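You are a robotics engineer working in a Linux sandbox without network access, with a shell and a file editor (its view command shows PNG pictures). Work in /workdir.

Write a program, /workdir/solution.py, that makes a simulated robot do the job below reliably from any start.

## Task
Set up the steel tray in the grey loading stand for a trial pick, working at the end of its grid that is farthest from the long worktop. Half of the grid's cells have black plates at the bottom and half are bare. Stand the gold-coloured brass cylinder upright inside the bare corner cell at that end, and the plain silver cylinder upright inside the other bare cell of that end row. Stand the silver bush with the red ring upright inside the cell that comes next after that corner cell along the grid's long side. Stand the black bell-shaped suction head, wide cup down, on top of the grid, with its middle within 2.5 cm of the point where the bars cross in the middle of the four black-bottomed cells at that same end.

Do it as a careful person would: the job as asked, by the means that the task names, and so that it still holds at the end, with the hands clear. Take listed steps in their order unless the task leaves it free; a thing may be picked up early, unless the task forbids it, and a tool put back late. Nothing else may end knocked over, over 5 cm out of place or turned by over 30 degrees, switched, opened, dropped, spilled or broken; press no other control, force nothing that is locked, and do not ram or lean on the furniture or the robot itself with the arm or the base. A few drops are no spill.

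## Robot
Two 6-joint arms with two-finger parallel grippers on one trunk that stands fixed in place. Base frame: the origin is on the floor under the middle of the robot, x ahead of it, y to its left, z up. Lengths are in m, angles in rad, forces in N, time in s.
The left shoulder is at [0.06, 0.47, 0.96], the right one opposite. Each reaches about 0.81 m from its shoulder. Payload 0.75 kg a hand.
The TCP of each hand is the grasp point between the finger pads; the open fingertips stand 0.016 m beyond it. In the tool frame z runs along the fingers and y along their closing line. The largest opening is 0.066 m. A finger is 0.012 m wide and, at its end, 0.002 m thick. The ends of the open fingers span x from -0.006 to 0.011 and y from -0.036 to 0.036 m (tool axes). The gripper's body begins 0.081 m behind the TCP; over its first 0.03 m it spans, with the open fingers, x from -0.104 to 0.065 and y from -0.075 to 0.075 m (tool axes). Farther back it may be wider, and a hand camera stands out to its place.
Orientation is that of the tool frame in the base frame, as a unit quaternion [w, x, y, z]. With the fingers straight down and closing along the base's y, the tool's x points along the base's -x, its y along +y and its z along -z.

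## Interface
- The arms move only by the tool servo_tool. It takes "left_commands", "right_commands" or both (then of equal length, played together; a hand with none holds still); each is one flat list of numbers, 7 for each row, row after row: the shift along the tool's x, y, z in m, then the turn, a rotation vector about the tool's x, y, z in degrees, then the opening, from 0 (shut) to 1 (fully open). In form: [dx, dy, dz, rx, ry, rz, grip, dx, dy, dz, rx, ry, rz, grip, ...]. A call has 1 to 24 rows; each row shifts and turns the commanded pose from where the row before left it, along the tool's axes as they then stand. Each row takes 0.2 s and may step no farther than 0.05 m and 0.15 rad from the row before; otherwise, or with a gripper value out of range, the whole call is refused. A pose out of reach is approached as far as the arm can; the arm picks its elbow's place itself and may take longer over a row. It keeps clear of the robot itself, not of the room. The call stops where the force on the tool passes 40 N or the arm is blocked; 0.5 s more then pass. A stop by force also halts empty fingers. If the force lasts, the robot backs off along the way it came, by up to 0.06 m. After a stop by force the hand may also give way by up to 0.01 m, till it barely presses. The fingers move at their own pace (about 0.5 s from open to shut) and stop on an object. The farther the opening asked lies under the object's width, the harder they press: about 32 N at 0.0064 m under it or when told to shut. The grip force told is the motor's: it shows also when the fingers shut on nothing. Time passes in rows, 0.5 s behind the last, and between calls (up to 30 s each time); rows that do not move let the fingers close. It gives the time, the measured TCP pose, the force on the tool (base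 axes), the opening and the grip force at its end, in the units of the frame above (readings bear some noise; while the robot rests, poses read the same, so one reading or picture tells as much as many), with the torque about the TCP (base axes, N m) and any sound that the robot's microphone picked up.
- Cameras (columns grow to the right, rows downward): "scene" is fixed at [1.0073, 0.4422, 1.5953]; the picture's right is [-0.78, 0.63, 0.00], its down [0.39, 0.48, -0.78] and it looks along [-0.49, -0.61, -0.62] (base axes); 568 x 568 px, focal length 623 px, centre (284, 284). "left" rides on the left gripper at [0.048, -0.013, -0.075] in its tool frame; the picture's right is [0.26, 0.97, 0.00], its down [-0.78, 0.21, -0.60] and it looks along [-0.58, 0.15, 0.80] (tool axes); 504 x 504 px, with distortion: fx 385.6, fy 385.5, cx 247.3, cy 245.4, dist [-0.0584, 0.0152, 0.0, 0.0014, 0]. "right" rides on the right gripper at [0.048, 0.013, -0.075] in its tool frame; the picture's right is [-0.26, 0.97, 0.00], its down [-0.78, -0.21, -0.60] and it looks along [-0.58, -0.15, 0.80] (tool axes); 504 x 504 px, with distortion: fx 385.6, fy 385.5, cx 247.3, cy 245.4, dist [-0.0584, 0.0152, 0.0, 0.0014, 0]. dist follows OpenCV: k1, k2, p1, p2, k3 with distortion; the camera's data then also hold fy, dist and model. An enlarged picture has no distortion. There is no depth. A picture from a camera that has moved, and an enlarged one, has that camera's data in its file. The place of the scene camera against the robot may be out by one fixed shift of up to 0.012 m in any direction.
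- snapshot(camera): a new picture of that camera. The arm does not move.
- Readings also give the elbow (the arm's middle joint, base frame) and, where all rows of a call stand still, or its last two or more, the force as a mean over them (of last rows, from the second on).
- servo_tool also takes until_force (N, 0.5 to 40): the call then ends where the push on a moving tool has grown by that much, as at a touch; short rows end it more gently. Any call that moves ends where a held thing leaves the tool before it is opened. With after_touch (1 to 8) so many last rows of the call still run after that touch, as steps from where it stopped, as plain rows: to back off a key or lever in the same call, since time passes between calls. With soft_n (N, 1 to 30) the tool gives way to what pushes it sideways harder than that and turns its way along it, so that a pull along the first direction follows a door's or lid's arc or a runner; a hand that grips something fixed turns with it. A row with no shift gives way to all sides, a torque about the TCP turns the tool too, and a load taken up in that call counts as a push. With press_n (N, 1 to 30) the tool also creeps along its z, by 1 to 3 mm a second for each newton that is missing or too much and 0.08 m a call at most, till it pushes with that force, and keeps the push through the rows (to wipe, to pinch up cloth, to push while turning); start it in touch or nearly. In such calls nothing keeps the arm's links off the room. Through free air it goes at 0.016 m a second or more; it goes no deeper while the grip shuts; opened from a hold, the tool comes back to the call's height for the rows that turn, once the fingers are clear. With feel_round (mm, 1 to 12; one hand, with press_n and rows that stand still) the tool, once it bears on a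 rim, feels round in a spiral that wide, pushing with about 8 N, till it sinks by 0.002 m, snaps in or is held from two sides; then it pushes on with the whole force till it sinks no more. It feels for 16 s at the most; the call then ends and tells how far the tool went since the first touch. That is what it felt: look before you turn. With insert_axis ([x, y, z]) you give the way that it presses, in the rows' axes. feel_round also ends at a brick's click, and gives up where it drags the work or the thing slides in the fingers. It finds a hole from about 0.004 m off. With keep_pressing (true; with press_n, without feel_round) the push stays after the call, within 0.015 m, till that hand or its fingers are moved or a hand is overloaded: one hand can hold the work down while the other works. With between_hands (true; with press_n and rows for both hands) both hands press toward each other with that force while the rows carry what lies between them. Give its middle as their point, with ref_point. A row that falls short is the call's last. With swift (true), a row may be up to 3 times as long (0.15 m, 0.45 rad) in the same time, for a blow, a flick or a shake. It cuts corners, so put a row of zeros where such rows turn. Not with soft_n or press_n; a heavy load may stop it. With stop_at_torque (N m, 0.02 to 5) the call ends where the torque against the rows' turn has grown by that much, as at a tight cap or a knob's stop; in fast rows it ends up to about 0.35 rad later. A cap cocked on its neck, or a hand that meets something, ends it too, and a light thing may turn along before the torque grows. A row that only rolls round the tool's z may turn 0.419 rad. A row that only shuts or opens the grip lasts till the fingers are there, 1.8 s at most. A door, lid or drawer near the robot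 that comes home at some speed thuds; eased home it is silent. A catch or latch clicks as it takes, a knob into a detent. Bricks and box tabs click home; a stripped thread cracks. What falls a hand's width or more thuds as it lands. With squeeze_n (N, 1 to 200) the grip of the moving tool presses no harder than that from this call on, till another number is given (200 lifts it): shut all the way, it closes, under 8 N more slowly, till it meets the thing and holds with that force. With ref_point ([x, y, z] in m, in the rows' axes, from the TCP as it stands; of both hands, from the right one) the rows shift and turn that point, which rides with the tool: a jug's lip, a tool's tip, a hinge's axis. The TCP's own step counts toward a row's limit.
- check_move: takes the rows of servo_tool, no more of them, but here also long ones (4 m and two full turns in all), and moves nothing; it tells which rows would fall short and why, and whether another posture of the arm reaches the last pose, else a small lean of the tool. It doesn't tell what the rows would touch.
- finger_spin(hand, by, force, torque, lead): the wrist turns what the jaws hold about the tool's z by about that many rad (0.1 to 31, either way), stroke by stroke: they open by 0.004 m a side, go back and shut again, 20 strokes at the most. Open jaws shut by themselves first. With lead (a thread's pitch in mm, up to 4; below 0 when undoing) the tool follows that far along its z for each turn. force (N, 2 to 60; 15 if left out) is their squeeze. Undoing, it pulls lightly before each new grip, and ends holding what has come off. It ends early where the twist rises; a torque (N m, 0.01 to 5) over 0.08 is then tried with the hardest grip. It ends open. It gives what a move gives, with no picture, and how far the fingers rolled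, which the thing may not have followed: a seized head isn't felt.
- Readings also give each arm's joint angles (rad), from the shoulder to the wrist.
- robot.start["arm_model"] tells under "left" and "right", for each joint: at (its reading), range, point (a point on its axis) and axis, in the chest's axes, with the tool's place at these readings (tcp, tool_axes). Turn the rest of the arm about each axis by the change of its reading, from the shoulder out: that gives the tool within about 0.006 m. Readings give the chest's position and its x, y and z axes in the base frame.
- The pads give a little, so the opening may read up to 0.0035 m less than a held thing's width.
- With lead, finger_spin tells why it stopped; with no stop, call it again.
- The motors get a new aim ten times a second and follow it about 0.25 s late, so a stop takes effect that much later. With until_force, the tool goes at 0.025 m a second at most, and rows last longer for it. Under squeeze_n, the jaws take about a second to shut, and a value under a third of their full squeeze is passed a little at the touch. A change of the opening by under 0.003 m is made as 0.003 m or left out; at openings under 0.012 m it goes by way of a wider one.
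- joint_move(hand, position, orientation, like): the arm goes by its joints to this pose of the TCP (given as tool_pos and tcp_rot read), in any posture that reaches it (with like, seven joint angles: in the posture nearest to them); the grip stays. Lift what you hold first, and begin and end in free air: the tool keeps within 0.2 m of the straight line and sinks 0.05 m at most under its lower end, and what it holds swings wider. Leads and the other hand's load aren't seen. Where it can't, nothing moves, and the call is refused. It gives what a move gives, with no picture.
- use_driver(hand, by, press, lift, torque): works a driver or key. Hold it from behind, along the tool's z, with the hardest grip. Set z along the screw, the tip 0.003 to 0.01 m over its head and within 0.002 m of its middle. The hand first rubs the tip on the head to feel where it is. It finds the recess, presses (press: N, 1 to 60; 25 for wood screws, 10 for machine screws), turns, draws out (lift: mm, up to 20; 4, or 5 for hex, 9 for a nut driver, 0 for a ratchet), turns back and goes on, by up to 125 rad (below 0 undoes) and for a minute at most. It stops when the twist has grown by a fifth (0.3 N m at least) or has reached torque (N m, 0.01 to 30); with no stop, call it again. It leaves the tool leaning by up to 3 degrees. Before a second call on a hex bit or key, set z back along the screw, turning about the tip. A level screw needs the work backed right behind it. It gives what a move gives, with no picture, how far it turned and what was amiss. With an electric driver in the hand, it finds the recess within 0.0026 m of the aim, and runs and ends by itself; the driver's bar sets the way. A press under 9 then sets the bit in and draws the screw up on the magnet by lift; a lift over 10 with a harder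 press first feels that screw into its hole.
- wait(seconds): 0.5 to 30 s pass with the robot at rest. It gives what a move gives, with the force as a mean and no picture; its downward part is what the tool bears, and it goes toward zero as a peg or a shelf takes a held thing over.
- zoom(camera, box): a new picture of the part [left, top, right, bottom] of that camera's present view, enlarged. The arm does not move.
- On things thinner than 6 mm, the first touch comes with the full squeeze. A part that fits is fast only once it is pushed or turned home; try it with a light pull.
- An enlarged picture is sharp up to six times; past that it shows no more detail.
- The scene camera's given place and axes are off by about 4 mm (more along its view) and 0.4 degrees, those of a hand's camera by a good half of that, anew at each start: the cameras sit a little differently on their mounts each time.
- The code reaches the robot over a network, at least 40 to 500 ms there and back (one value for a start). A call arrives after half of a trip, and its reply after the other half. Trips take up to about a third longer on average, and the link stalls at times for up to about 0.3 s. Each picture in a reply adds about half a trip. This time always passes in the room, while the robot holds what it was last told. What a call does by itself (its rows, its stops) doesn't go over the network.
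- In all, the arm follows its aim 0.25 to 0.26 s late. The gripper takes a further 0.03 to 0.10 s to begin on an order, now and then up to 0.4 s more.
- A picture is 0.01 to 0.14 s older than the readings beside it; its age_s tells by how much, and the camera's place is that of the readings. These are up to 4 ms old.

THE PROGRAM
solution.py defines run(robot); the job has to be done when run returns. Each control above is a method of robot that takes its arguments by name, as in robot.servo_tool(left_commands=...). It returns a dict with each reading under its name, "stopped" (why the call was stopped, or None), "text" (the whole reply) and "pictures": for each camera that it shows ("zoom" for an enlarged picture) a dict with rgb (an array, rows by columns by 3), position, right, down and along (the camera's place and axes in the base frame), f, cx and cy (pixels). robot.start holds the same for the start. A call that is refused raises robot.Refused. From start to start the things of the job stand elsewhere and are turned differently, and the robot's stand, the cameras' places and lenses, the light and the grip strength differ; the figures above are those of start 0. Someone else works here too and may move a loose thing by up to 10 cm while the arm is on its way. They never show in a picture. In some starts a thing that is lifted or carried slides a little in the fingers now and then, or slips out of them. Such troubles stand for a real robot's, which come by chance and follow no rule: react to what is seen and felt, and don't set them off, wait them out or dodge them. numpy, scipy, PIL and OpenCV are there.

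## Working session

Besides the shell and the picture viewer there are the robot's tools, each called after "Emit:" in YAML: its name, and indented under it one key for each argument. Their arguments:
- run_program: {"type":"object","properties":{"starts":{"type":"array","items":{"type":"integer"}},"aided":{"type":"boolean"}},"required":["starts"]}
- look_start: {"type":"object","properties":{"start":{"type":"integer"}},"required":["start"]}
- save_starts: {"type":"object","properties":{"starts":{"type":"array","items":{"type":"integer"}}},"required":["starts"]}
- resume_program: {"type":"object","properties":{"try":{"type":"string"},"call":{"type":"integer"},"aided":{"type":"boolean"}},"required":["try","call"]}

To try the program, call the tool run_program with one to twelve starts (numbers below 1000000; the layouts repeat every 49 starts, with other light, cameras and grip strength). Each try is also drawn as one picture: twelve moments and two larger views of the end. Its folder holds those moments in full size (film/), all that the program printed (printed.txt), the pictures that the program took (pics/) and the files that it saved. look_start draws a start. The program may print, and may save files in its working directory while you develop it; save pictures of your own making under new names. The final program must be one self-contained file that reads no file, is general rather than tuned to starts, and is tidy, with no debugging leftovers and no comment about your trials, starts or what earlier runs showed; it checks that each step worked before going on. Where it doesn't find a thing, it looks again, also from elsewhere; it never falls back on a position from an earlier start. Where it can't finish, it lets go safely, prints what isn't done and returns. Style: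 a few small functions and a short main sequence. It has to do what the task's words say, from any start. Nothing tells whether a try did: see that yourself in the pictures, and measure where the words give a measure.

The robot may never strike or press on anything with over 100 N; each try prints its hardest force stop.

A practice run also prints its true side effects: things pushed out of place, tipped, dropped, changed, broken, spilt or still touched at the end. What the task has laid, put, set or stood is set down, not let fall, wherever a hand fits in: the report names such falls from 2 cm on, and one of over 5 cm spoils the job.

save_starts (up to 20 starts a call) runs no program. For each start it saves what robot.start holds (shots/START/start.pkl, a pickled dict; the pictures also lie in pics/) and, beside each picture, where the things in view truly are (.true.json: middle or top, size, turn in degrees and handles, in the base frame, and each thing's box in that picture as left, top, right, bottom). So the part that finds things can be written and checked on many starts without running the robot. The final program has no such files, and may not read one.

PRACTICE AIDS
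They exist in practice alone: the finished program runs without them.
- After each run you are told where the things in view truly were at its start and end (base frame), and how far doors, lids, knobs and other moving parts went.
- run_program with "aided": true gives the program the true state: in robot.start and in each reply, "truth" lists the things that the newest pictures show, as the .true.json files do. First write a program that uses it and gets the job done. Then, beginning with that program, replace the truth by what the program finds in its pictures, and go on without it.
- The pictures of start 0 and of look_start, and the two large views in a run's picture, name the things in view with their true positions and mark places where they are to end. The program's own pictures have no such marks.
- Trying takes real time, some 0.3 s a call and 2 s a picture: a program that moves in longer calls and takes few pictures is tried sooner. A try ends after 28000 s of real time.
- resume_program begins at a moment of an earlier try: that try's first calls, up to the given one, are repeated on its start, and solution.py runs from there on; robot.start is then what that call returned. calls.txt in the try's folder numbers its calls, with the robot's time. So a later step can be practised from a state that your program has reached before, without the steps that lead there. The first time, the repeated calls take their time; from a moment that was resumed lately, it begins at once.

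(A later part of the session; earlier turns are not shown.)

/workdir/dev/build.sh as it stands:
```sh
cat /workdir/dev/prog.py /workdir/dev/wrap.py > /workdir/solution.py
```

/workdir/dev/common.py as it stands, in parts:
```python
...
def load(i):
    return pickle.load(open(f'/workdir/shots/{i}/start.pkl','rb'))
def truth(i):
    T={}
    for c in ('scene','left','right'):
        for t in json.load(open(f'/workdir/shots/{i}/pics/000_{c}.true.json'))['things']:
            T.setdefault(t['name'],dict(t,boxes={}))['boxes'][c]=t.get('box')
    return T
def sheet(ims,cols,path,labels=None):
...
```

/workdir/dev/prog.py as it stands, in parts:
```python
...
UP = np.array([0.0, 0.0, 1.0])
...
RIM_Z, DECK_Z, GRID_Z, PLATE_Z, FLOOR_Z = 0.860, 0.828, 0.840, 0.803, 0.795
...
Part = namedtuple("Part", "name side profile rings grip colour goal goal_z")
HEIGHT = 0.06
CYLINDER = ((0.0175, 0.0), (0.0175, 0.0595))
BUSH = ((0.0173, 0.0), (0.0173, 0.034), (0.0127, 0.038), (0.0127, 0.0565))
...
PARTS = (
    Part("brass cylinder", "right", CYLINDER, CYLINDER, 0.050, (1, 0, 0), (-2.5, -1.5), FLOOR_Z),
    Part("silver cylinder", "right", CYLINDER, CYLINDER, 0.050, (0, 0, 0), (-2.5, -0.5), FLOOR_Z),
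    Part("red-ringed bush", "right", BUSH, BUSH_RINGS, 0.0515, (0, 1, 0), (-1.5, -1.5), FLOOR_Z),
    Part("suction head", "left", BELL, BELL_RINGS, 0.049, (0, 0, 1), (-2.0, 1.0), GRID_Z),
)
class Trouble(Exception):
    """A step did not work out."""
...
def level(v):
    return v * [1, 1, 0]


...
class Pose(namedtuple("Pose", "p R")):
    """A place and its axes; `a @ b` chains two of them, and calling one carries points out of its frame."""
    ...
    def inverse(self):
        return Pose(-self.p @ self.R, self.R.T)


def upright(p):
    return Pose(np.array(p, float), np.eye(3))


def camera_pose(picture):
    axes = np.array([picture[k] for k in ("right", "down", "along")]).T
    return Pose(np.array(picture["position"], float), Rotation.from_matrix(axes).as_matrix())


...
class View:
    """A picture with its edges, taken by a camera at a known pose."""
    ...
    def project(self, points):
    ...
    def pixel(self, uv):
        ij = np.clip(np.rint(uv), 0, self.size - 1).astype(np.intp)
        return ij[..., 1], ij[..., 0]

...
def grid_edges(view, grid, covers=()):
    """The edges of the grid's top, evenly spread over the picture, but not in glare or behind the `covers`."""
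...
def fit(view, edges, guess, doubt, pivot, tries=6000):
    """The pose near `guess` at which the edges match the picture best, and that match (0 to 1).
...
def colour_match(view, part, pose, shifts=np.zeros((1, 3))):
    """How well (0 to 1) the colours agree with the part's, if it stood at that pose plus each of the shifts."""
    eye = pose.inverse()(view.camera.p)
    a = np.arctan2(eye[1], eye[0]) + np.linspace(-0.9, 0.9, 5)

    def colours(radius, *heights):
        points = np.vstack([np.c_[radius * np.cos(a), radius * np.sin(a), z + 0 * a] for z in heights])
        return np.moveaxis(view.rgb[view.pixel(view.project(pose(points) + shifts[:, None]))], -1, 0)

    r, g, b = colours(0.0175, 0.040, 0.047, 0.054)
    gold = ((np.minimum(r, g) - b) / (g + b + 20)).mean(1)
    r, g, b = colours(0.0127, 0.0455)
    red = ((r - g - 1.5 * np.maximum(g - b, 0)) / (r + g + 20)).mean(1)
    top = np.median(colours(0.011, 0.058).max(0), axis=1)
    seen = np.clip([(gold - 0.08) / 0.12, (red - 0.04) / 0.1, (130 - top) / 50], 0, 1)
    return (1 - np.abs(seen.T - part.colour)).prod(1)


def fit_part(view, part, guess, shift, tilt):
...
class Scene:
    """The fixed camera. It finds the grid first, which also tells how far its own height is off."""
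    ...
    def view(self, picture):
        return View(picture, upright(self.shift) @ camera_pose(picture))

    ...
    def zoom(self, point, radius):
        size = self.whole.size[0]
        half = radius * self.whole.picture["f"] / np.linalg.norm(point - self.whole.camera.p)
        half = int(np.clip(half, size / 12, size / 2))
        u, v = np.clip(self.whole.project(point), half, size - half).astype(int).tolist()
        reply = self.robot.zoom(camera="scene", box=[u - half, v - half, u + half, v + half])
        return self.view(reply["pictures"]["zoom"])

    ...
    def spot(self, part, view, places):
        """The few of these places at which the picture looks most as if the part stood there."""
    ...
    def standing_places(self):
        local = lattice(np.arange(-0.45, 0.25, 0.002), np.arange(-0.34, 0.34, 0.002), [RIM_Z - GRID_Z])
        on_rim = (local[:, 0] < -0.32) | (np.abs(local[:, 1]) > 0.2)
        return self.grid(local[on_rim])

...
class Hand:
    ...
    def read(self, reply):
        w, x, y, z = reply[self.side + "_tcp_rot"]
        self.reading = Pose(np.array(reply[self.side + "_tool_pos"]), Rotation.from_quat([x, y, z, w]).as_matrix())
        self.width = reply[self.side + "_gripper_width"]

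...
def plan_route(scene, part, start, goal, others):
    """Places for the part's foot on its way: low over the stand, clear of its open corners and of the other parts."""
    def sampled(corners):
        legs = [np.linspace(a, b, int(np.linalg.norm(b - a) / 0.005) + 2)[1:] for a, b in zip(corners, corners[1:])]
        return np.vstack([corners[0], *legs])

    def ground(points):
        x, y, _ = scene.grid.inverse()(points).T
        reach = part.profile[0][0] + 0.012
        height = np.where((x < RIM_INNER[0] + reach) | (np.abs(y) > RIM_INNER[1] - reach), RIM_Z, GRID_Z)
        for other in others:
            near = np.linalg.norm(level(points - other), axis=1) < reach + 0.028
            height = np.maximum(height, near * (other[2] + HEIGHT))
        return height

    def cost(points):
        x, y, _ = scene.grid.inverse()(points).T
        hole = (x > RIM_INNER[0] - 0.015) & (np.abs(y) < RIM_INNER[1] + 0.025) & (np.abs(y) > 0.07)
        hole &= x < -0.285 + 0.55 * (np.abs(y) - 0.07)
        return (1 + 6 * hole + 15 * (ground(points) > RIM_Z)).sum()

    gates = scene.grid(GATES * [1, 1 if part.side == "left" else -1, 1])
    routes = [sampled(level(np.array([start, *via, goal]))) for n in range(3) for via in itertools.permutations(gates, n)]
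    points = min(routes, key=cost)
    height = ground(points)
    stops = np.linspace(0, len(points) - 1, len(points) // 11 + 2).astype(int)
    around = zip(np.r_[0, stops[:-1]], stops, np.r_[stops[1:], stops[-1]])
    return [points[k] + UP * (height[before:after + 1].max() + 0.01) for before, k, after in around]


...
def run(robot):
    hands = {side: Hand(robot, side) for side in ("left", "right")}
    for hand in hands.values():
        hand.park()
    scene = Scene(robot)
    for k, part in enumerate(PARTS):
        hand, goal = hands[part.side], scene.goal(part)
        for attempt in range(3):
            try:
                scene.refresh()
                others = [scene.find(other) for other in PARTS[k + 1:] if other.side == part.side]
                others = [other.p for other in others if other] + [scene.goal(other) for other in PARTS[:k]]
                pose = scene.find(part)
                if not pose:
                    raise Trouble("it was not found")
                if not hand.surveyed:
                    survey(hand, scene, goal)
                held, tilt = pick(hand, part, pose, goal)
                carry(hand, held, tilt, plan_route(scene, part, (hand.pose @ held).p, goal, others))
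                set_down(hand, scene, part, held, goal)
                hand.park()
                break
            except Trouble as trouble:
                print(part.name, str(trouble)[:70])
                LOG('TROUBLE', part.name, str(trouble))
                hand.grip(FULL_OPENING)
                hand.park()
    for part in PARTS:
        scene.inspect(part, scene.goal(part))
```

```bash
cd /workdir/dev && python3 t9.py ../runs/012_start11 96 104 | cut -c1-150; python3 - <<'E'
import pickle,numpy as np
L=pickle.load(open('/workdir/runs/012_start11/log.pkl','rb'))
for k in (100,102,103,117,119,120,132,134,135):
    n,kw,r,T=L[k]
    print(k,n,r['time'],r['right_tool_pos'],r['right_gripper_width'],r['right_grip_force'],r['right_contact_force'],len(kw.get('right_commands',[]))//7)
E
grep -h carry ../runs/012_start1[01]/log.txt | cut -c1-100 | head -50; ls ../runs/012_start11/pics | grep right.png | tr '\n' ' '
```

```text
97 r w45 move [ 24  14 -17] err [-1.9 -1.8  0. ] dq [  0 120 -73  -4 -47   4] eq [ -3  -6   5   7   6 -11]
98 r w45 move [-2  0  0] err [ 0.  -1.9 -0.3] dq [ 2  2 -2 -5  0  7] eq [ -6   0  -1   7   6 -10]
99 r w45 move [-2  0  0] err [ 1.6 -1.3 -0.8] dq [ 3  0  0 -2  0  5] eq [ -6   6  -6   8   6 -11]
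100 r w24 move [0 0 0] err [ 1.5 -0.9 -0.8] dq [0 0 0 0 0 2] eq [-5  6 -6  7  6 -9]
102 r w24 move [ 2  1 22] err [ -2.   -2.6 -13.6] dq [  0 -11 -33   6  75  -5] eq [-4 28  6  3  1 -2]
103 r w 0 move [42 11 -6] err [0. 0. 0.] dq [ -24  108 -155   12    9  -18] eq [0 0 0 0 0 0]
104 r w65 move [0 0 0] err [ 0.2 -0.5  0. ] dq [ 0  0  0 -5  0  2] eq [ 1  0 -1 -7  1  5]
100 servo_tool 145.7 [0.4169, -0.2731, 0.921] 0.0248 30.7 [1.4, 0.2, 1.0] 1
102 servo_tool 148.3 [0.4152, -0.2738, 0.9303] 0.0248 31.1 [-1.5, -1.3, -12.0] 2
103 servo_tool 150.3 [0.4595, -0.2599, 0.9375] 0.0 24.4 [-1.2, 0.2, -1.7] 3
117 servo_tool 171.4 [0.4339, -0.2682, 0.9228] 0.0248 30.9 [-1.1, -1.0, 1.1] 1
119 servo_tool 174.1 [0.4308, -0.2697, 0.9321] 0.0248 31.1 [-0.3, -0.4, -10.2] 3
120 servo_tool 176.2 [0.4803, -0.255, 0.9396] 0.0 23.9 [-0.4, -2.1, -1.0] 4
132 servo_tool 194.4 [0.4442, -0.2638, 0.9209] 0.0248 31.6 [-11.6, -7.8, -0.2] 1
134 servo_tool 197.1 [0.445, -0.2631, 0.9297] 0.0248 31.3 [-1.0, -0.7, -12.1] 3
135 servo_tool 199.0 [0.4859, -0.253, 0.9387] 0.0 21.8 [-2.9, -1.2, -2.8] 3
  37.9 #25 carry [-0.2 -3.1  1.8] [ 0.306 -0.237  0.87 ] -0.002334
  39.3 #26 carry [ 0.3 -1.3  0.5] [ 0.309 -0.188  0.87 ] -0.001867
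  40.8 #27 carry [ 1.4  0.4 -2.7] [ 0.312 -0.139  0.87 ] -0.004601
  42.3 #28 carry [ 1.  -0.4  0.6] [ 0.315 -0.09   0.87 ] -0.003434
  43.6 #29 carry [-0.1 -0.7 -0. ] [ 0.332 -0.059  0.87 ] -0.003567
  45.1 #30 carry [-3.   1.5 -0.1] [ 0.38 -0.07  0.87] -0.003801
  46.6 #31 carry [-0.6 -1.9 -0.6] [ 0.428 -0.081  0.87 ] -0.004534
  48.1 #32 carry [-1.   0.9 -0.4] [ 0.476 -0.092  0.85 ] -0.004534
  49.6 #33 carry [-0.7 -0.1 -2.1] [ 0.529 -0.104  0.85 ] -0.006234
  92.1 #65 carry [  0.4  -2.7 -10. ] [ 0.638 -0.261  0.87 ] -0.01511
  93.6 #66 carry [ -2.   -0.7 -11.1] [ 0.616 -0.216  0.87 ] -0.02641
  95.2 #67 carry [-3.3 -0.8  2.6] [ 0.594 -0.172  0.87 ] -0.02402
  96.8 #68 carry [2.1 0.4 6.2] [ 0.573 -0.127  0.865] 0.002193
  98.3 #69 carry [-2.  -1.1 -2.6] [ 0.551 -0.083  0.865] -0.0004135
 100.0 #70 carry [ 0.2 -0.9  0.5] [ 0.529 -0.039  0.865] 7.971e-05
 140.1 #101 carry [ 0.8 -3.   5.6] [ 0.502 -0.251  0.87 ] 0.001559
 141.4 #102 carry [-0.2  1.1 -1. ] [ 0.526 -0.213  0.87 ] 0.0005183
 142.7 #103 carry [-1.1 -0.2  0.1] [ 0.547 -0.179  0.87 ] 0.0005775
 144.0 #104 carry [ 0.6 -0.7 -0.8] [ 0.572 -0.142  0.865] -0.0002634
 145.3 #105 carry [ 0.7  0.8 -0.5] [ 0.596 -0.104  0.865] -0.0008042
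 192.3 #139 carry [-0.5 -1.4  5.2] [0.5   0.238 0.87 ] 0.001223
 193.6 #140 carry [ 0.8  0.3 -0.4] [0.515 0.196 0.87 ] 0.0008466
 195.0 #141 carry [ 1.5 -0.   1. ] [0.531 0.149 0.87 ] 0.00187
 196.5 #142 carry [-1.5  1.9 -1.2] [0.546 0.107 0.85 ] 0.0006932
 198.0 #143 carry [ 1.  -1.   0.1] [0.562 0.06  0.85 ] 0.0008165
  43.6 #28 carry [-0.8 -1.4 -0.8] [ 0.329 -0.112  0.87 ] -0.004888
  45.1 #29 carry [ 2.2 -0.2 -0.5] [ 0.318 -0.064  0.87 ] -0.004588
  46.3 #30 carry [-3.2  0.2 -1.2] [ 0.338 -0.05   0.87 ] -0.005288
  47.9 #31 carry [-0.9  0.6 -1.8] [ 0.386 -0.061  0.87 ] -0.005888
  49.2 #32 carry [-0.  -0.  -1.9] [ 0.43  -0.071  0.87 ] -0.005988
  50.8 #33 carry [-1.  -1.1 -3.3] [ 0.478 -0.082  0.85 ] -0.007388
  52.5 #34 carry [-1.1  0.3 -3.6] [ 0.526 -0.093  0.85 ] -0.007688
  98.4 #66 carry [ 1.  -2.6  3.4] [ 0.508 -0.248  0.87 ] -0.0006379
  99.8 #67 carry [ 0.1  0.7 -0.1] [ 0.512 -0.203  0.87 ] -0.0007758
 101.2 #68 carry [ 0.5 -0.3 -0.4] [ 0.515 -0.159  0.87 ] -0.001214
 102.6 #69 carry [-0.4 -1.  -1. ] [ 0.519 -0.115  0.865] -0.002252
 104.1 #70 carry [-0.1  0.3 -0.4] [ 0.522 -0.071  0.865] -0.002689
 105.5 #71 carry [-0.1 -0.8 -0.5] [ 0.526 -0.027  0.865] -0.003227
 229.4 #154 carry [1.7 0.5 6.6] [0.493 0.259 0.87 ] 0.002604
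 231.0 #155 carry [ 0.9 -0.5  0.8] [0.509 0.212 0.87 ] 0.003409
 232.6 #156 carry [-0.1 -0.3 -0.5] [0.526 0.165 0.87 ] 0.002913
 234.1 #157 carry [-0.3 -0.9  0.8] [0.542 0.118 0.85 ] 0.003717
 235.7 #158 carry [ 2.  -1.  -0.1] [0.559 0.071 0.85 ] 0.003622
000_right.png 016_right.png 020_right.png 022_right.png 028_right.png 041_right.png 057_right.png 070_right.png 073_right.png 076_right.png 086_right.png 104_right.png 113_right.png 116_right.png 121_right.png 132_right.png 135_right.png 140_right.png 151_right.png 153_right.png 157_right.png 
```

```bash
cd /workdir/dev && python3 - <<'E'
from common import *
import os
R='/workdir/runs/012_start11/pics/'
fs=sorted(f for f in os.listdir(R) if f.endswith('right.png'))
ims=[cv2.imread(R+f)[...,::-1] for f in ('121_right.png','157_right.png')]
R2='/workdir/runs/012_start10/pics/'
fs=sorted(f for f in os.listdir(R2) if f.endswith('right.png'))
ims+=[cv2.imread(R2+fs[-3])[...,::-1]]
sheet(ims,3,'/workdir/view/a.png')
E
cd ..; for s in 1 4 5 6 7 8 10 12 13; do grep -h "held\|inhand" runs/012_start$s/log.txt | tail -4 | head -2 | cut -d' ' -f3- | tr '\n' ' '; echo; done
```

```text
#92 held [0.9 0.  0.9] 0.0251 #98 inhand [-1.  -0.1 -0.3] 0.5891 
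#99 held [1.3 0.1 0.9] 0.0252 #106 inhand [-0.4 -0.   0.3] 0.632 
#108 held [ 2.3 -0.2  0.3] 0.025 #115 inhand [-1.2 -0.1  0.8] 0.5634 
#103 held [ 2.4  0.3 -1.1] 0.0248 #109 inhand [-1.  -0.7  1.1] 0.5776 
#111 held [ 0.3 -0.2  0. ] 0.0248 #120 inhand [-0.2 -0.1  0.4] 0.5204 
#100 held [ 1.2 -0.3  0. ] 0.025 #108 inhand [ 0.   0.3 -0.4] 0.5078 
#99 held [ 0.3  0.1 -0. ] 0.025 #106 inhand [-0.5  0.   0.4] 0.5564 
#98 held [ 2.1 -0.1  0.8] 0.0252 #104 inhand [-1.2 -0.3  1. ] 0.6221 
#115 held [ 0.8 -0.2  1.3] 0.025 #121 inhand [-1.3 -0.2  0.6] 0.6252 
```

View /workdir/view/a.png

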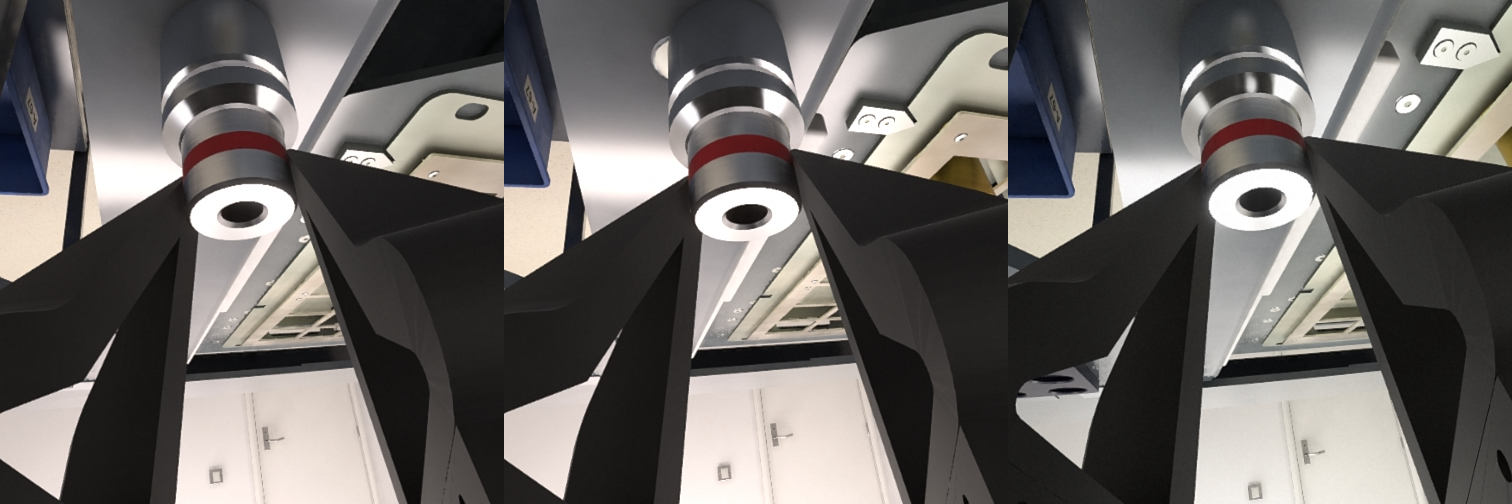

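```bash
cd /workdir && cat dev/prog.py > solution.py && cat >> solution.py <<'E'

def run(robot):
    r=robot.start
    w,x,y,z=r['right_tcp_rot']; R=Rotation.from_quat([x,y,z,w]).as_matrix()
    def show(r):
        t=[t for t in r.get('truth',[]) if t['name']=='red-ringed short bush']
        print(r['time'],r['right_tool_pos'],r['right_gripper_width'],r['right_grip_force'],t and (t[0]['centre'],t[0]['tilt'],((np.array(t[0]['centre'])-r['right_tool_pos'])*1000).round()),r['stopped'])
    for i in range(12):
        d=np.array([0.005,0.001,-0.0007])@R
        r=robot.servo_tool(right_commands=[*d,0,0,0,0]); show(r)
        if r['stopped']: break
E
```

```text
(no output)
```

Emit:
resume_program:
  try: "runs/012_start11"
  call: 102
  aided: true

```text
start 11: the program ran to its end; ended at 151 s after 2 calls; force stops 0; side effects: none; picture: runs/013_start11/film.png
truly, at the start (base frame, m): red-ringed short bush middle [0.418, -0.277, 0.889], turned 88.0 degrees; second outer open grid cell top [0.599, -0.098, 0.795], turned 90.0 degrees; aluminium blank middle [0.508, -0.297, 0.89], turned -150.0 degrees; brass blank middle [0.343, -0.162, 0.89], turned 62.0 degrees; suction head middle [0.47, 0.286, 0.89], turned -110.0 degrees; steel cell grid middle [0.698, -0.002, 0.817], turned 90.0 degrees; vent button middle [0.47, 0.286, 0.922], slid to -0.0 (shut 0.0, open 0.003); black nest plate middle [0.599, 0.063, 0.8], turned 90.0 degrees
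truly, at the end (base frame, m): red-ringed short bush middle [0.418, -0.275, 0.889], turned 97.0 degrees; second outer open grid cell top [0.599, -0.098, 0.795], turned 90.0 degrees; aluminium blank middle [0.532, -0.032, 0.825], turned -128.0 degrees; brass blank middle [0.533, -0.097, 0.825], turned 53.0 degrees; suction head middle [0.47, 0.286, 0.89], turned -110.0 degrees; steel cell grid middle [0.698, -0.001, 0.817], turned 90.0 degrees; vent button middle [0.47, 0.286, 0.922], slid to -0.0 (shut 0.0, open 0.003); black nest plate middle [0.6, 0.064, 0.8], turned 90.0 degrees; steel parts tray middle [0.699, -0.001, 0.812], turned 90.0 degrees; sliding carrier plate middle [0.72, -0.006, 0.826], slid to 0.0 (shut 0.0, open 0.24); blank carrier middle [0.83, -0.445, 0.876], turned 90.0 degrees
truly, parts that move: vent button slides from 0 (shut) to 3 (open) mm: -0 at the start, -0 to -0 on the way, -0 at the end; sliding carrier plate slides from 0 (shut) to 240 (open) mm: 0 at the start, 0 to 0 on the way, 0 at the end
149.3 [0.4197, -0.271, 0.9367] 0.0259 1.9 ([0.42, -0.274, 0.904], 1, array([  0.,  -3., -33.])) None
150.4 [0.4209, -0.2703, 0.9381] 0.0 24.0 ([0.418, -0.275, 0.889], 0, array([ -3.,  -5., -49.])) stopped in row 1 (right hand): the held thing left the tool; the commanded pose is now the measured one
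```

```bash
cd /workdir/dev && cat > t11.py <<'E'
from common import *
import prog,os,pickle,sys
from prog import *
N={'brass cylinder':'brass blank','silver cylinder':'aluminium blank','red-ringed bush':'red-ringed short bush','suction head':'suction head'}
def feats(view,pose):
    eye = pose.inverse()(view.camera.p)
    a = np.arctan2(eye[1], eye[0]) + np.linspace(-0.9, 0.9, 5)
    def colours(radius, *heights):
        points = np.vstack([np.c_[radius * np.cos(a), radius * np.sin(a), z + 0 * a] for z in heights])
        return view.rgb[view.pixel(view.project(pose(points)))].T
    r, g, b = colours(0.0175, 0.040, 0.047, 0.054); gold = ((np.minimum(r, g) - b) / (g + b + 20)).mean()
    r, g, b = colours(0.0127, 0.0455); red = ((r - g - 1.5 * np.maximum(g - b, 0)) / (r + g + 20)).mean()
    return gold,red,np.median(colours(0.011, 0.058).max(0)),np.median(colours(0.016,0.025).max(0))
ims=[]
for d in sorted(glob.glob('/workdir/runs/012_*')):
    L=pickle.load(open(d+'/log.pkl','rb')); T=L[0][3]; done={}
    for f in sorted(glob.glob(d+'/pics/*zoom.json')):
        c=json.load(open(f)); c['rgb']=cv2.imread(f[:-4]+'png')[...,::-1].copy()
        if c['f']<2500: continue
        v=View(c,camera_pose(c))
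        for p in PARTS:
            if p.name in done: continue
            foot=level(np.array(T[N[p.name]]['centre']))+UP*RIM_Z
            if np.abs(v.project(foot+UP*0.03)-284).max()<90:
                pose,m=fit_part(v,p,upright(foot),(0.008,0.008,0),0.01)
                if m>0.35:
                    done[p.name]='%s m%.2f g%5.2f r%5.2f t%3d w%3d'%(p.name[:3],m,*feats(v,pose))
                    if p.name[:3] in('red','suc') and d[-2:] in ('t3','t9'): ims.append(c['rgb'])
    print(d[-2:],' | '.join(done.get(p.name,'-') for p in PARTS))
sheet([cv2.resize(i,(380,380)) for i in ims],4,'/workdir/view/a.png')
E
python3 t11.py
```

```text
t1 bra m0.81 g 0.24 r-0.22 t177 w108 | sil m0.70 g-0.02 r-0.01 t254 w168 | red m0.44 g-0.01 r 0.53 t201 w152 | suc m0.54 g-0.08 r-0.00 t 90 w 38
10 bra m0.77 g 0.28 r-0.22 t177 w109 | sil m0.73 g 0.00 r-0.02 t254 w126 | red m0.50 g 0.02 r 0.53 t198 w145 | suc m0.58 g-0.04 r 0.00 t 91 w 39
11 bra m0.78 g 0.25 r-0.25 t221 w112 | sil m0.69 g-0.04 r-0.02 t204 w130 | red m0.46 g-0.02 r 0.53 t134 w154 | suc m0.55 g-0.08 r-0.01 t 71 w 38
12 bra m0.73 g 0.24 r-0.20 t222 w106 | sil m0.78 g-0.05 r-0.01 t254 w 77 | red m0.55 g-0.02 r 0.51 t202 w168 | suc m0.65 g-0.08 r 0.01 t 68 w 34
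13 bra m0.76 g 0.28 r-0.21 t174 w100 | sil m0.59 g 0.00 r-0.01 t171 w118 | red m0.38 g 0.02 r 0.55 t161 w 97 | suc m0.47 g-0.08 r 0.01 t 48 w 29
t3 bra m0.69 g 0.24 r-0.20 t124 w 72 | sil m0.77 g-0.02 r 0.00 t176 w105 | red m0.51 g-0.01 r 0.54 t 93 w150 | suc m0.53 g-0.05 r 0.01 t 69 w 34
t4 bra m0.67 g 0.23 r-0.22 t140 w 95 | sil m0.57 g-0.06 r-0.03 t180 w134 | red m0.41 g-0.05 r 0.51 t124 w142 | suc m0.55 g-0.11 r-0.02 t 66 w 33
t5 bra m0.68 g 0.28 r-0.22 t217 w117 | sil m0.53 g 0.01 r-0.00 t220 w134 | red m0.43 g 0.01 r 0.54 t230 w138 | suc m0.46 g-0.04 r 0.02 t 60 w 20
t6 bra m0.86 g 0.23 r-0.25 t186 w100 | sil m0.72 g-0.06 r-0.03 t209 w157 | red m0.52 g-0.06 r 0.50 t171 w149 | suc m0.52 g-0.12 r-0.03 t 75 w 38
t7 bra m0.77 g 0.22 r-0.22 t150 w 79 | sil m0.66 g-0.04 r-0.01 t254 w141 | red m0.63 g-0.03 r 0.51 t174 w167 | suc m0.79 g-0.06 r-0.01 t 74 w 73
t8 bra m0.83 g 0.27 r-0.21 t152 w100 | sil m0.59 g 0.01 r-0.00 t198 w119 | red m0.42 g 0.01 r 0.55 t124 w136 | suc m0.44 g-0.04 r 0.01 t 61 w 34
t9 bra m0.50 g 0.31 r-0.12 t199 w131 | sil m0.53 g 0.04 r 0.04 t227 w143 | red m0.39 g 0.05 r 0.60 t194 w140 | suc m0.48 g-0.04 r 0.10 t 68 w 36
```

View /workdir/view/a.png

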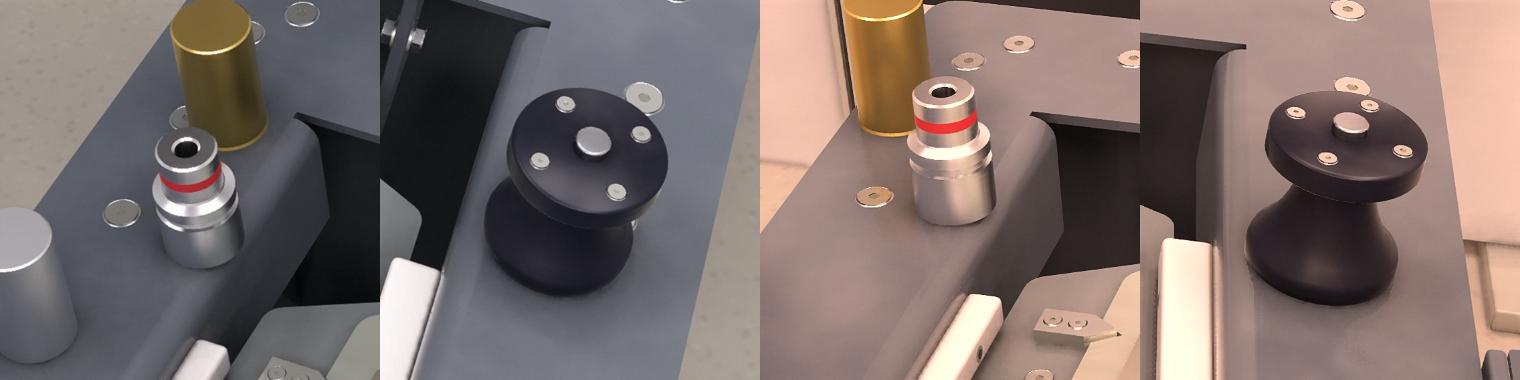

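```bash
cd /workdir/dev && python3 - <<'E'
s=open('prog.py').read()
s=s.replace("(red - 0.04) / 0.1, (130 - top) / 50]","(red - 0.06) / 0.12, (150 - top) / 50]")
s=s.replace("return (1 - np.abs(seen.T - part.colour)).prod(1)","return np.nanprod(1 - np.abs(seen.T - part.colour), axis=1)")
s=s.replace("0.050, (1, 0, 0),","0.050, (1, ANY, ANY),").replace("0.0515, (0, 1, 0),","0.0515, (ANY, 1, ANY),").replace("0.049, (0, 0, 1),","0.049, (ANY, ANY, 1),")
s=s.replace("HEIGHT = 0.06\n","HEIGHT, ANY = 0.06, np.nan\n")
s=s.replace("height[before:after + 1].max() + 0.01)","height[before:after + 1].max() + 0.02)")
s=s.replace("for attempt in range(3):","for attempt in range(7):")
s=s.replace('''                    raise Trouble("it was not found")
''','''                    print(part.name, 'not found')
                    break
''')
open('prog.py','w').write(s)
E
cat > s1.py <<'E'
from common import *
import prog, time, sys
from prog import *
prog.LOG=lambda *a:None
N={'brass cylinder':'brass blank','silver cylinder':'aluminium blank','red-ringed bush':'red-ringed short bush','suction head':'suction head'}
cnt=np.zeros((4,4),int)
for i in range(49):
    s=load(i); T=truth(i); sc=Scene.__new__(Scene); sc.shift=np.zeros(3); v=sc.whole=sc.view(s['pictures']['scene'])
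    gt=np.array(T['steel cell grid']['centre'])+[0.0005,0.002,0.023]; g=upright(gt)
    g2,m=fit(v,grid_edges(v,g),g,[0.008,0.008,0.004,0,0,0.01],g.p,6000)
    sc.shift=UP*(GRID_Z-g2.p[2]); sc.whole=sc.view(s['pictures']['scene'])
    sc.grid=Pose(level(g2.p)+UP*GRID_Z,g2.R)
    for k,p in enumerate(PARTS):
        c=list(sc.spot(p,sc.whole,sc.standing_places())); tr=np.array(T[N[p.name]]['centre'])
        e=[np.linalg.norm((x-tr-(g2.p-gt))[:2])*1000 for x in c]
        r=int(np.argmin(e)) if min(e)<9 else 3
        cnt[k,r]+=1
        if r: print(i,p.name,np.round(e))
print(cnt)
E
python3 s1.py; sh build.sh
```

```text
4 silver cylinder [ 82.   3. 502.]
22 suction head [9.]
27 silver cylinder [58. 60. 28.]
34 brass cylinder [10.]
[[48  0  0  1]
 [47  1  0  1]
 [49  0  0  0]
 [48  0  0  1]]
```

Emit:
run_program:
  starts: [0,11,14,15,16,17,18,19,20,21,22,23]
  aided: true

```text
start 0: the program ran to its end; ended at 233 s after 165 calls; force stops 0; side effects: none; picture: runs/014_start0/film.png
truly, at the start (base frame, m): red-ringed short bush middle [0.434, -0.343, 0.889], turned 173.0 degrees; aluminium blank middle [0.663, -0.313, 0.89], turned 127.0 degrees; brass blank middle [0.313, -0.244, 0.89], turned -85.0 degrees; suction head middle [0.544, 0.213, 0.89], turned 63.0 degrees; steel cell grid middle [0.698, -0.052, 0.817], turned 90.0 degrees; vent button middle [0.544, 0.213, 0.922], slid to -0.0 (shut 0.0, open 0.003); black nest plate middle [0.599, 0.013, 0.8], turned 90.0 degrees
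truly, at the end (base frame, m): red-ringed short bush middle [0.6, -0.148, 0.824], turned -175.0 degrees; aluminium blank middle [0.533, -0.083, 0.825], turned 153.0 degrees; first inner open grid cell top [0.532, -0.083, 0.795], turned 90.0 degrees; brass blank middle [0.532, -0.146, 0.825], turned -98.0 degrees; first outer open grid cell top [0.532, -0.148, 0.795], turned 90.0 degrees; suction head middle [0.568, 0.013, 0.87], turned 48.0 degrees; steel cell grid middle [0.698, -0.052, 0.817], turned 90.0 degrees
truly, parts that move: vent button slides from 0 (shut) to 3 (open) mm: -0 at the start, -0 to -0 on the way, -0 at the end; sliding carrier plate slides from 0 (shut) to 240 (open) mm: 0 at the start, 0 to 0 on the way, 0 at the end
red-ringed bush it is not where it was expected

start 11: the program ran to its end; ended at 291 s after 198 calls; force stops 0; side effects: none; picture: runs/014_start11/film.png
truly, at the start (base frame, m): red-ringed short bush middle [0.418, -0.277, 0.889], turned 88.0 degrees; second outer open grid cell top [0.599, -0.098, 0.795], turned 90.0 degrees; aluminium blank middle [0.508, -0.297, 0.89], turned -150.0 degrees; brass blank middle [0.343, -0.162, 0.89], turned 62.0 degrees; suction head middle [0.47, 0.286, 0.89], turned -110.0 degrees; steel cell grid middle [0.698, -0.002, 0.817], turned 90.0 degrees; vent button middle [0.47, 0.286, 0.922], slid to -0.0 (shut 0.0, open 0.003); black nest plate middle [0.599, 0.063, 0.8], turned 90.0 degrees
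truly, at the end (base frame, m): red-ringed short bush middle [0.601, -0.097, 0.824], turned 97.0 degrees; aluminium blank middle [0.533, -0.032, 0.825], turned -128.0 degrees; first inner open grid cell top [0.532, -0.033, 0.795], turned 90.0 degrees; brass blank middle [0.532, -0.097, 0.825], turned 44.0 degrees; first outer open grid cell top [0.532, -0.098, 0.795], turned 90.0 degrees; suction head middle [0.569, 0.062, 0.87], turned -125.0 degrees; steel cell grid middle [0.698, -0.002, 0.817], turned 90.0 degrees
truly, parts that move: vent button slides from 0 (shut) to 3 (open) mm: -0 at the start, -0 to -0 on the way, -0 at the end; sliding carrier plate slides from 0 (shut) to 240 (open) mm: 0 at the start, 0 to 0 on the way, 0 at the end
brass cylinder stopped in row 1 (right hand): the held thing left the tool; the comma
brass cylinder it is not where it was expected

start 14: the program ran to its end; ended at 219 s after 175 calls; force stops 0; side effects: none; picture: runs/014_start14/film.png
truly, at the start (base frame, m): red-ringed short bush middle [0.576, -0.281, 0.889], turned 120.0 degrees; second outer open grid cell top [0.599, -0.098, 0.795], turned 90.0 degrees; aluminium blank middle [0.66, -0.276, 0.89], turned -56.0 degrees; brass blank middle [0.307, -0.275, 0.89], turned -155.0 degrees; suction head middle [0.542, 0.253, 0.89], turned 112.0 degrees; steel cell grid middle [0.698, -0.001, 0.817], turned 90.0 degrees; vent button middle [0.542, 0.253, 0.922], slid to -0.0 (shut 0.0, open 0.003); black nest plate middle [0.599, 0.064, 0.8], turned 90.0 degrees
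truly, at the end (base frame, m): red-ringed short bush middle [0.602, -0.096, 0.824], turned 135.0 degrees; aluminium blank middle [0.534, -0.032, 0.825], turned -31.0 degrees; first inner open grid cell top [0.532, -0.033, 0.795], turned 90.0 degrees; brass blank middle [0.533, -0.098, 0.825], turned -152.0 degrees; first outer open grid cell top [0.532, -0.098, 0.795], turned 90.0 degrees; suction head middle [0.571, 0.064, 0.87], turned 98.0 degrees; steel cell grid middle [0.698, -0.001, 0.817], turned 90.0 degrees
truly, parts that move: vent button slides from 0 (shut) to 3 (open) mm: -0 at the start, -0 to -0 on the way, -0 at the end; sliding carrier plate slides from 0 (shut) to 240 (open) mm: 0 at the start, 0 to 0 on the way, 0 at the end
brass cylinder it is not where it was expected

start 15: the program ran to its end; ended at 263 s after 161 calls; force stops 0; side effects: none; picture: runs/014_start15/film.png
truly, at the start (base frame, m): red-ringed short bush middle [0.412, -0.344, 0.889], turned 24.0 degrees; second outer open grid cell top [0.599, -0.148, 0.795], turned 90.0 degrees; aluminium blank middle [0.673, -0.342, 0.89], turned -39.0 degrees; first inner open grid cell top [0.532, -0.083, 0.795], turned 90.0 degrees; brass blank middle [0.351, -0.311, 0.89], turned -3.0 degrees; first outer open grid cell top [0.532, -0.148, 0.795], turned 90.0 degrees; suction head middle [0.526, 0.215, 0.89], turned -24.0 degrees; steel cell grid middle [0.698, -0.052, 0.817], turned 90.0 degrees; vent button middle [0.526, 0.215, 0.922], slid to -0.0 (shut 0.0, open 0.003); black nest plate middle [0.599, 0.013, 0.8], turned 90.0 degrees
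truly, at the end (base frame, m): red-ringed short bush middle [0.6, -0.147, 0.824], turned 36.0 degrees; second outer open grid cell top [0.599, -0.148, 0.795], turned 90.0 degrees; aluminium blank middle [0.531, -0.082, 0.825], turned -9.0 degrees; first inner open grid cell top [0.532, -0.083, 0.795], turned 90.0 degrees; brass blank middle [0.532, -0.147, 0.825], turned 4.0 degrees; first outer open grid cell top [0.532, -0.148, 0.795], turned 90.0 degrees; suction head middle [0.565, 0.012, 0.87], turned -36.0 degrees; steel cell grid middle [0.698, -0.052, 0.817], turned 90.0 degrees
truly, parts that move: vent button slides from 0 (shut) to 3 (open) mm: -0 at the start, -0 to -0 on the way, -0 at the end; sliding carrier plate slides from 0 (shut) to 240 (open) mm: 0 at the start, 0 to 0 on the way, 0 at the end; gauge carriage slides from 0 (shut) to 85 (open) mm: 0 at the start, 0 to 0 on the way, 0 at the end

start 16: the program ran to its end; ended at 285 s after 186 calls; force stops 0; side effects: none; picture: runs/014_start16/film.png
truly, at the start (base frame, m): red-ringed short bush middle [0.387, -0.252, 0.889], turned -169.0 degrees; second outer open grid cell top [0.599, -0.098, 0.795], turned 90.0 degrees; aluminium blank middle [0.522, -0.278, 0.89], turned 84.0 degrees; brass blank middle [0.304, -0.278, 0.89], turned -112.0 degrees; suction head middle [0.517, 0.277, 0.89], turned -9.0 degrees; steel cell grid middle [0.698, -0.001, 0.817], turned 90.0 degrees; vent button middle [0.517, 0.277, 0.922], slid to -0.0 (shut 0.0, open 0.003); black nest plate middle [0.599, 0.064, 0.8], turned 90.0 degrees
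truly, at the end (base frame, m): red-ringed short bush middle [0.601, -0.096, 0.824], turned -168.0 degrees; aluminium blank middle [0.535, -0.033, 0.825], turned 105.0 degrees; first inner open grid cell top [0.532, -0.033, 0.795], turned 90.0 degrees; brass blank middle [0.533, -0.096, 0.825], turned -116.0 degrees; first outer open grid cell top [0.532, -0.098, 0.795], turned 90.0 degrees; suction head middle [0.568, 0.063, 0.87], turned -24.0 degrees; steel cell grid middle [0.698, -0.001, 0.817], turned 90.0 degrees
truly, parts that move: vent button slides from 0 (shut) to 3 (open) mm: -0 at the start, -0 to -0 on the way, -0 at the end; sliding carrier plate slides from 0 (shut) to 240 (open) mm: 0 at the start, 0 to 0 on the way, 0 at the end
brass cylinder stopped in row 2 (right hand): the held thing left the tool; the comma

start 17: the program ran to its end; ended at 184 s after 142 calls; force stops 0; side effects: suction head tipped; blank tipped; suction head was dropped, not set down; suction head was let fall 6 cm into its place; picture: runs/014_start17/film.png
truly, at the start (base frame, m): red-ringed short bush middle [0.506, -0.275, 0.889], turned 92.0 degrees; second outer open grid cell top [0.649, -0.098, 0.795], turned 90.0 degrees; aluminium blank middle [0.559, -0.24, 0.89], turned 72.0 degrees; first inner open grid cell top [0.582, -0.033, 0.795], turned 90.0 degrees; brass blank middle [0.405, -0.274, 0.89], turned -134.0 degrees; first outer open grid cell top [0.582, -0.098, 0.795], turned 90.0 degrees; suction head middle [0.537, 0.284, 0.89], turned 65.0 degrees; steel cell grid middle [0.748, -0.001, 0.817], turned 90.0 degrees; vent button middle [0.537, 0.284, 0.922], slid to -0.0 (shut 0.0, open 0.003)
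truly, at the end (base frame, m): red-ringed short bush middle [0.647, -0.093, 0.824], turned 102.0 degrees; second outer open grid cell top [0.649, -0.098, 0.795], turned 90.0 degrees; aluminium blank middle [0.571, -0.176, 0.849], turned 25.0 degrees; brass blank middle [0.586, -0.094, 0.825], turned -133.0 degrees; first outer open grid cell top [0.582, -0.098, 0.795], turned 90.0 degrees; suction head middle [0.57, 0.099, 0.835], turned -131.0 degrees; steel cell grid middle [0.748, 0.0, 0.817], turned 90.0 degrees
truly, parts that move: vent button slides from 0 (shut) to 3 (open) mm: -0 at the start, -0 to -0 on the way, -0 at the end; sliding carrier plate slides from 0 (shut) to 240 (open) mm: 0 at the start, 0 to 0 on the way, 0 at the end
silver cylinder stopped in row 3 (right hand): the held thing left the tool; the comma
silver cylinder not found
suction head stopped in row 3 (left hand): the held thing left the tool; the comman
suction head not found

start 18: the program ran to its end; ended at 260 s after 167 calls; force stops 0; side effects: none; picture: runs/014_start18/film.png
truly, at the start (base frame, m): red-ringed short bush middle [0.497, -0.249, 0.889], turned -172.0 degrees; second outer open grid cell top [0.599, -0.048, 0.795], turned 90.0 degrees; aluminium blank middle [0.557, -0.206, 0.89], turned -135.0 degrees; first inner open grid cell top [0.532, 0.017, 0.795], turned 90.0 degrees; brass blank middle [0.39, -0.225, 0.89], turned 46.0 degrees; first outer open grid cell top [0.532, -0.048, 0.795], turned 90.0 degrees; suction head middle [0.531, 0.305, 0.89], turned 88.0 degrees; steel cell grid middle [0.698, 0.049, 0.817], turned 90.0 degrees; vent button middle [0.531, 0.305, 0.922], slid to -0.0 (shut 0.0, open 0.003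); black nest plate middle [0.599, 0.114, 0.8], turned 90.0 degrees
truly, at the end (base frame, m): red-ringed short bush middle [0.602, -0.048, 0.824], turned -160.0 degrees; second outer open grid cell top [0.599, -0.048, 0.795], turned 90.0 degrees; aluminium blank middle [0.535, 0.019, 0.825], turned -117.0 degrees; first inner open grid cell top [0.532, 0.017, 0.795], turned 90.0 degrees; brass blank middle [0.535, -0.046, 0.825], turned 51.0 degrees; first outer open grid cell top [0.532, -0.048, 0.795], turned 90.0 degrees; suction head middle [0.569, 0.112, 0.87], turned 72.0 degrees; steel cell grid middle [0.697, 0.049, 0.817], turned 90.0 degrees
truly, parts that move: vent button slides from 0 (shut) to 3 (open) mm: -0 at the start, -0 to -0 on the way, -0 at the end; sliding carrier plate slides from 0 (shut) to 240 (open) mm: 0 at the start, 0 to 0.1 on the way, 0.1 at the end

start 19: the program ran to its end; ended at 222 s after 176 calls; force stops 0; side effects: none; picture: runs/014_start19/film.png
truly, at the start (base frame, m): red-ringed short bush middle [0.506, -0.284, 0.889], turned 79.0 degrees; second outer open grid cell top [0.599, -0.098, 0.795], turned 90.0 degrees; aluminium blank middle [0.708, -0.277, 0.89], turned -11.0 degrees; first inner open grid cell top [0.532, -0.033, 0.795], turned 90.0 degrees; brass blank middle [0.431, -0.252, 0.89], turned 67.0 degrees; first outer open grid cell top [0.532, -0.098, 0.795], turned 90.0 degrees; suction head middle [0.489, 0.281, 0.89], turned 139.0 degrees; steel cell grid middle [0.698, -0.002, 0.817], turned 90.0 degrees; vent button middle [0.489, 0.281, 0.922], slid to -0.0 (shut 0.0, open 0.003); black nest plate middle [0.599, 0.063, 0.8], turned 90.0 degrees
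truly, at the end (base frame, m): red-ringed short bush middle [0.602, -0.104, 0.824], turned 90.0 degrees; second outer open grid cell top [0.599, -0.098, 0.795], turned 90.0 degrees; aluminium blank middle [0.543, -0.026, 0.825], turned 7.0 degrees; first inner open grid cell top [0.532, -0.033, 0.795], turned 90.0 degrees; brass blank middle [0.536, -0.106, 0.825], turned 75.0 degrees; first outer open grid cell top [0.532, -0.098, 0.795], turned 90.0 degrees; suction head middle [0.567, 0.061, 0.87], turned 124.0 degrees; steel cell grid middle [0.698, -0.005, 0.817], turned 90.0 degrees
truly, parts that move: vent button slides from 0 (shut) to 3 (open) mm: -0 at the start, -0 to -0 on the way, -0 at the end; sliding carrier plate slides from 0 (shut) to 240 (open) mm: 0 at the start, 0 to 0.1 on the way, 0.1 at the end
silver cylinder it is not where it was expected

start 20: the program ran to its end; ended at 212 s after 165 calls; force stops 0; side effects: none; picture: runs/014_start20/film.png
truly, at the start (base frame, m): red-ringed short bush middle [0.5, -0.285, 0.889], turned 5.0 degrees; second outer open grid cell top [0.599, -0.098, 0.795], turned 90.0 degrees; aluminium blank middle [0.617, -0.263, 0.89], turned 77.0 degrees; brass blank middle [0.369, -0.285, 0.89], turned -143.0 degrees; first outer open grid cell top [0.532, -0.098, 0.795], turned 90.0 degrees; suction head middle [0.482, 0.253, 0.89], turned 164.0 degrees; steel cell grid middle [0.698, -0.001, 0.817], turned 90.0 degrees; vent button middle [0.482, 0.253, 0.922], slid to -0.0 (shut 0.0, open 0.003); black nest plate middle [0.599, 0.064, 0.8], turned 90.0 degrees
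truly, at the end (base frame, m): red-ringed short bush middle [0.602, -0.094, 0.824], turned 15.0 degrees; second outer open grid cell top [0.599, -0.098, 0.795], turned 90.0 degrees; aluminium blank middle [0.53, -0.03, 0.825], turned 100.0 degrees; first inner open grid cell top [0.532, -0.033, 0.795], turned 90.0 degrees; brass blank middle [0.53, -0.096, 0.825], turned -136.0 degrees; first outer open grid cell top [0.532, -0.098, 0.795], turned 90.0 degrees; suction head middle [0.567, 0.062, 0.87], turned 151.0 degrees; steel cell grid middle [0.698, -0.001, 0.817], turned 90.0 degrees
truly, parts that move: vent button slides from 0 (shut) to 3 (open) mm: -0 at the start, -0 to -0 on the way, -0 at the end; sliding carrier plate slides from 0 (shut) to 240 (open) mm: 0 at the start, 0 to 0 on the way, 0 at the end

start 21: the program ran to its end; ended at 228 s after 172 calls; force stops 0; side effects: none; picture: runs/014_start21/film.png
truly, at the start (base frame, m): red-ringed short bush middle [0.495, -0.285, 0.889], turned 56.0 degrees; aluminium blank middle [0.677, -0.279, 0.89], turned -60.0 degrees; brass blank middle [0.416, -0.289, 0.89], turned 107.0 degrees; suction head middle [0.52, 0.281, 0.89], turned -106.0 degrees; steel cell grid middle [0.698, -0.001, 0.817], turned 90.0 degrees; vent button middle [0.52, 0.281, 0.922], slid to -0.0 (shut 0.0, open 0.003); black nest plate middle [0.599, 0.064, 0.8], turned 90.0 degrees
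truly, at the end (base frame, m): red-ringed short bush middle [0.601, -0.095, 0.824], turned 75.0 degrees; aluminium blank middle [0.531, -0.03, 0.825], turned -33.0 degrees; first inner open grid cell top [0.532, -0.033, 0.795], turned 90.0 degrees; brass blank middle [0.532, -0.095, 0.825], turned 118.0 degrees; first outer open grid cell top [0.532, -0.098, 0.795], turned 90.0 degrees; suction head middle [0.567, 0.063, 0.87], turned -123.0 degrees; steel cell grid middle [0.698, -0.001, 0.817], turned 90.0 degrees
truly, parts that move: vent button slides from 0 (shut) to 3 (open) mm: -0 at the start, -0 to -0 on the way, -0 at the end; sliding carrier plate slides from 0 (shut) to 240 (open) mm: 0 at the start, 0 to 0 on the way, 0 at the end
red-ringed bush it is not where it was expected

start 22: the program ran to its end; ended at 237 s after 170 calls; force stops 0; side effects: none; picture: runs/014_start22/film.png
truly, at the start (base frame, m): red-ringed short bush middle [0.559, -0.247, 0.889], turned 73.0 degrees; aluminium blank middle [0.642, -0.242, 0.89], turned 151.0 degrees; first inner open grid cell top [0.532, -0.033, 0.795], turned 90.0 degrees; brass blank middle [0.343, -0.249, 0.89], turned 146.0 degrees; first outer open grid cell top [0.532, -0.098, 0.795], turned 90.0 degrees; suction head middle [0.402, 0.26, 0.89], turned -95.0 degrees; steel cell grid middle [0.698, -0.002, 0.817], turned 90.0 degrees; black nest plate middle [0.599, 0.063, 0.8], turned 90.0 degrees
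truly, at the end (base frame, m): red-ringed short bush middle [0.605, -0.098, 0.824], turned 85.0 degrees; aluminium blank middle [0.535, -0.034, 0.825], turned 176.0 degrees; first inner open grid cell top [0.532, -0.033, 0.795], turned 90.0 degrees; brass blank middle [0.535, -0.098, 0.825], turned 154.0 degrees; first outer open grid cell top [0.532, -0.098, 0.795], turned 90.0 degrees; suction head middle [0.567, 0.063, 0.87], turned -102.0 degrees; steel cell grid middle [0.697, -0.002, 0.817], turned 90.0 degrees
truly, parts that move: sliding carrier plate slides from 0 (shut) to 240 (open) mm: 0 at the start, 0 to 0 on the way, 0 at the end; vent button slides from 0 (shut) to 3 (open) mm: -0 at the start, -0 to -0 on the way, -0 at the end
brass cylinder it is not where it was expected

start 23: the program ran to its end; ended at 212 s after 159 calls; force stops 0; side effects: none; picture: runs/014_start23/film.png
truly, at the start (base frame, m): red-ringed short bush middle [0.44, -0.287, 0.889], turned -77.0 degrees; second outer open grid cell top [0.599, -0.098, 0.795], turned 90.0 degrees; aluminium blank middle [0.507, -0.265, 0.89], turned 114.0 degrees; first inner open grid cell top [0.532, -0.033, 0.795], turned 90.0 degrees; brass blank middle [0.339, -0.256, 0.89], turned -151.0 degrees; first outer open grid cell top [0.532, -0.098, 0.795], turned 90.0 degrees; suction head middle [0.458, 0.253, 0.89], turned 39.0 degrees; steel cell grid middle [0.698, -0.001, 0.817], turned 90.0 degrees; vent button middle [0.458, 0.253, 0.922], slid to -0.0 (shut 0.0, open 0.003); black nest plate middle [0.599, 0.064, 0.8], turned 90.0 degrees
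truly, at the end (base frame, m): red-ringed short bush middle [0.603, -0.097, 0.824], turned -68.0 degrees; second outer open grid cell top [0.599, -0.098, 0.795], turned 90.0 degrees; aluminium blank middle [0.533, -0.032, 0.825], turned 132.0 degrees; first inner open grid cell top [0.532, -0.033, 0.795], turned 90.0 degrees; brass blank middle [0.533, -0.097, 0.825], turned -150.0 degrees; first outer open grid cell top [0.532, -0.098, 0.795], turned 90.0 degrees; suction head middle [0.568, 0.063, 0.87], turned 30.0 degrees; steel cell grid middle [0.698, -0.001, 0.817], turned 90.0 degrees
truly, parts that move: vent button slides from 0 (shut) to 3 (open) mm: -0 at the start, -0 to -0 on the way, -0 at the end; sliding carrier plate slides from 0 (shut) to 240 (open) mm: 0 at the start, 0 to 0 on the way, 0 at the end
```

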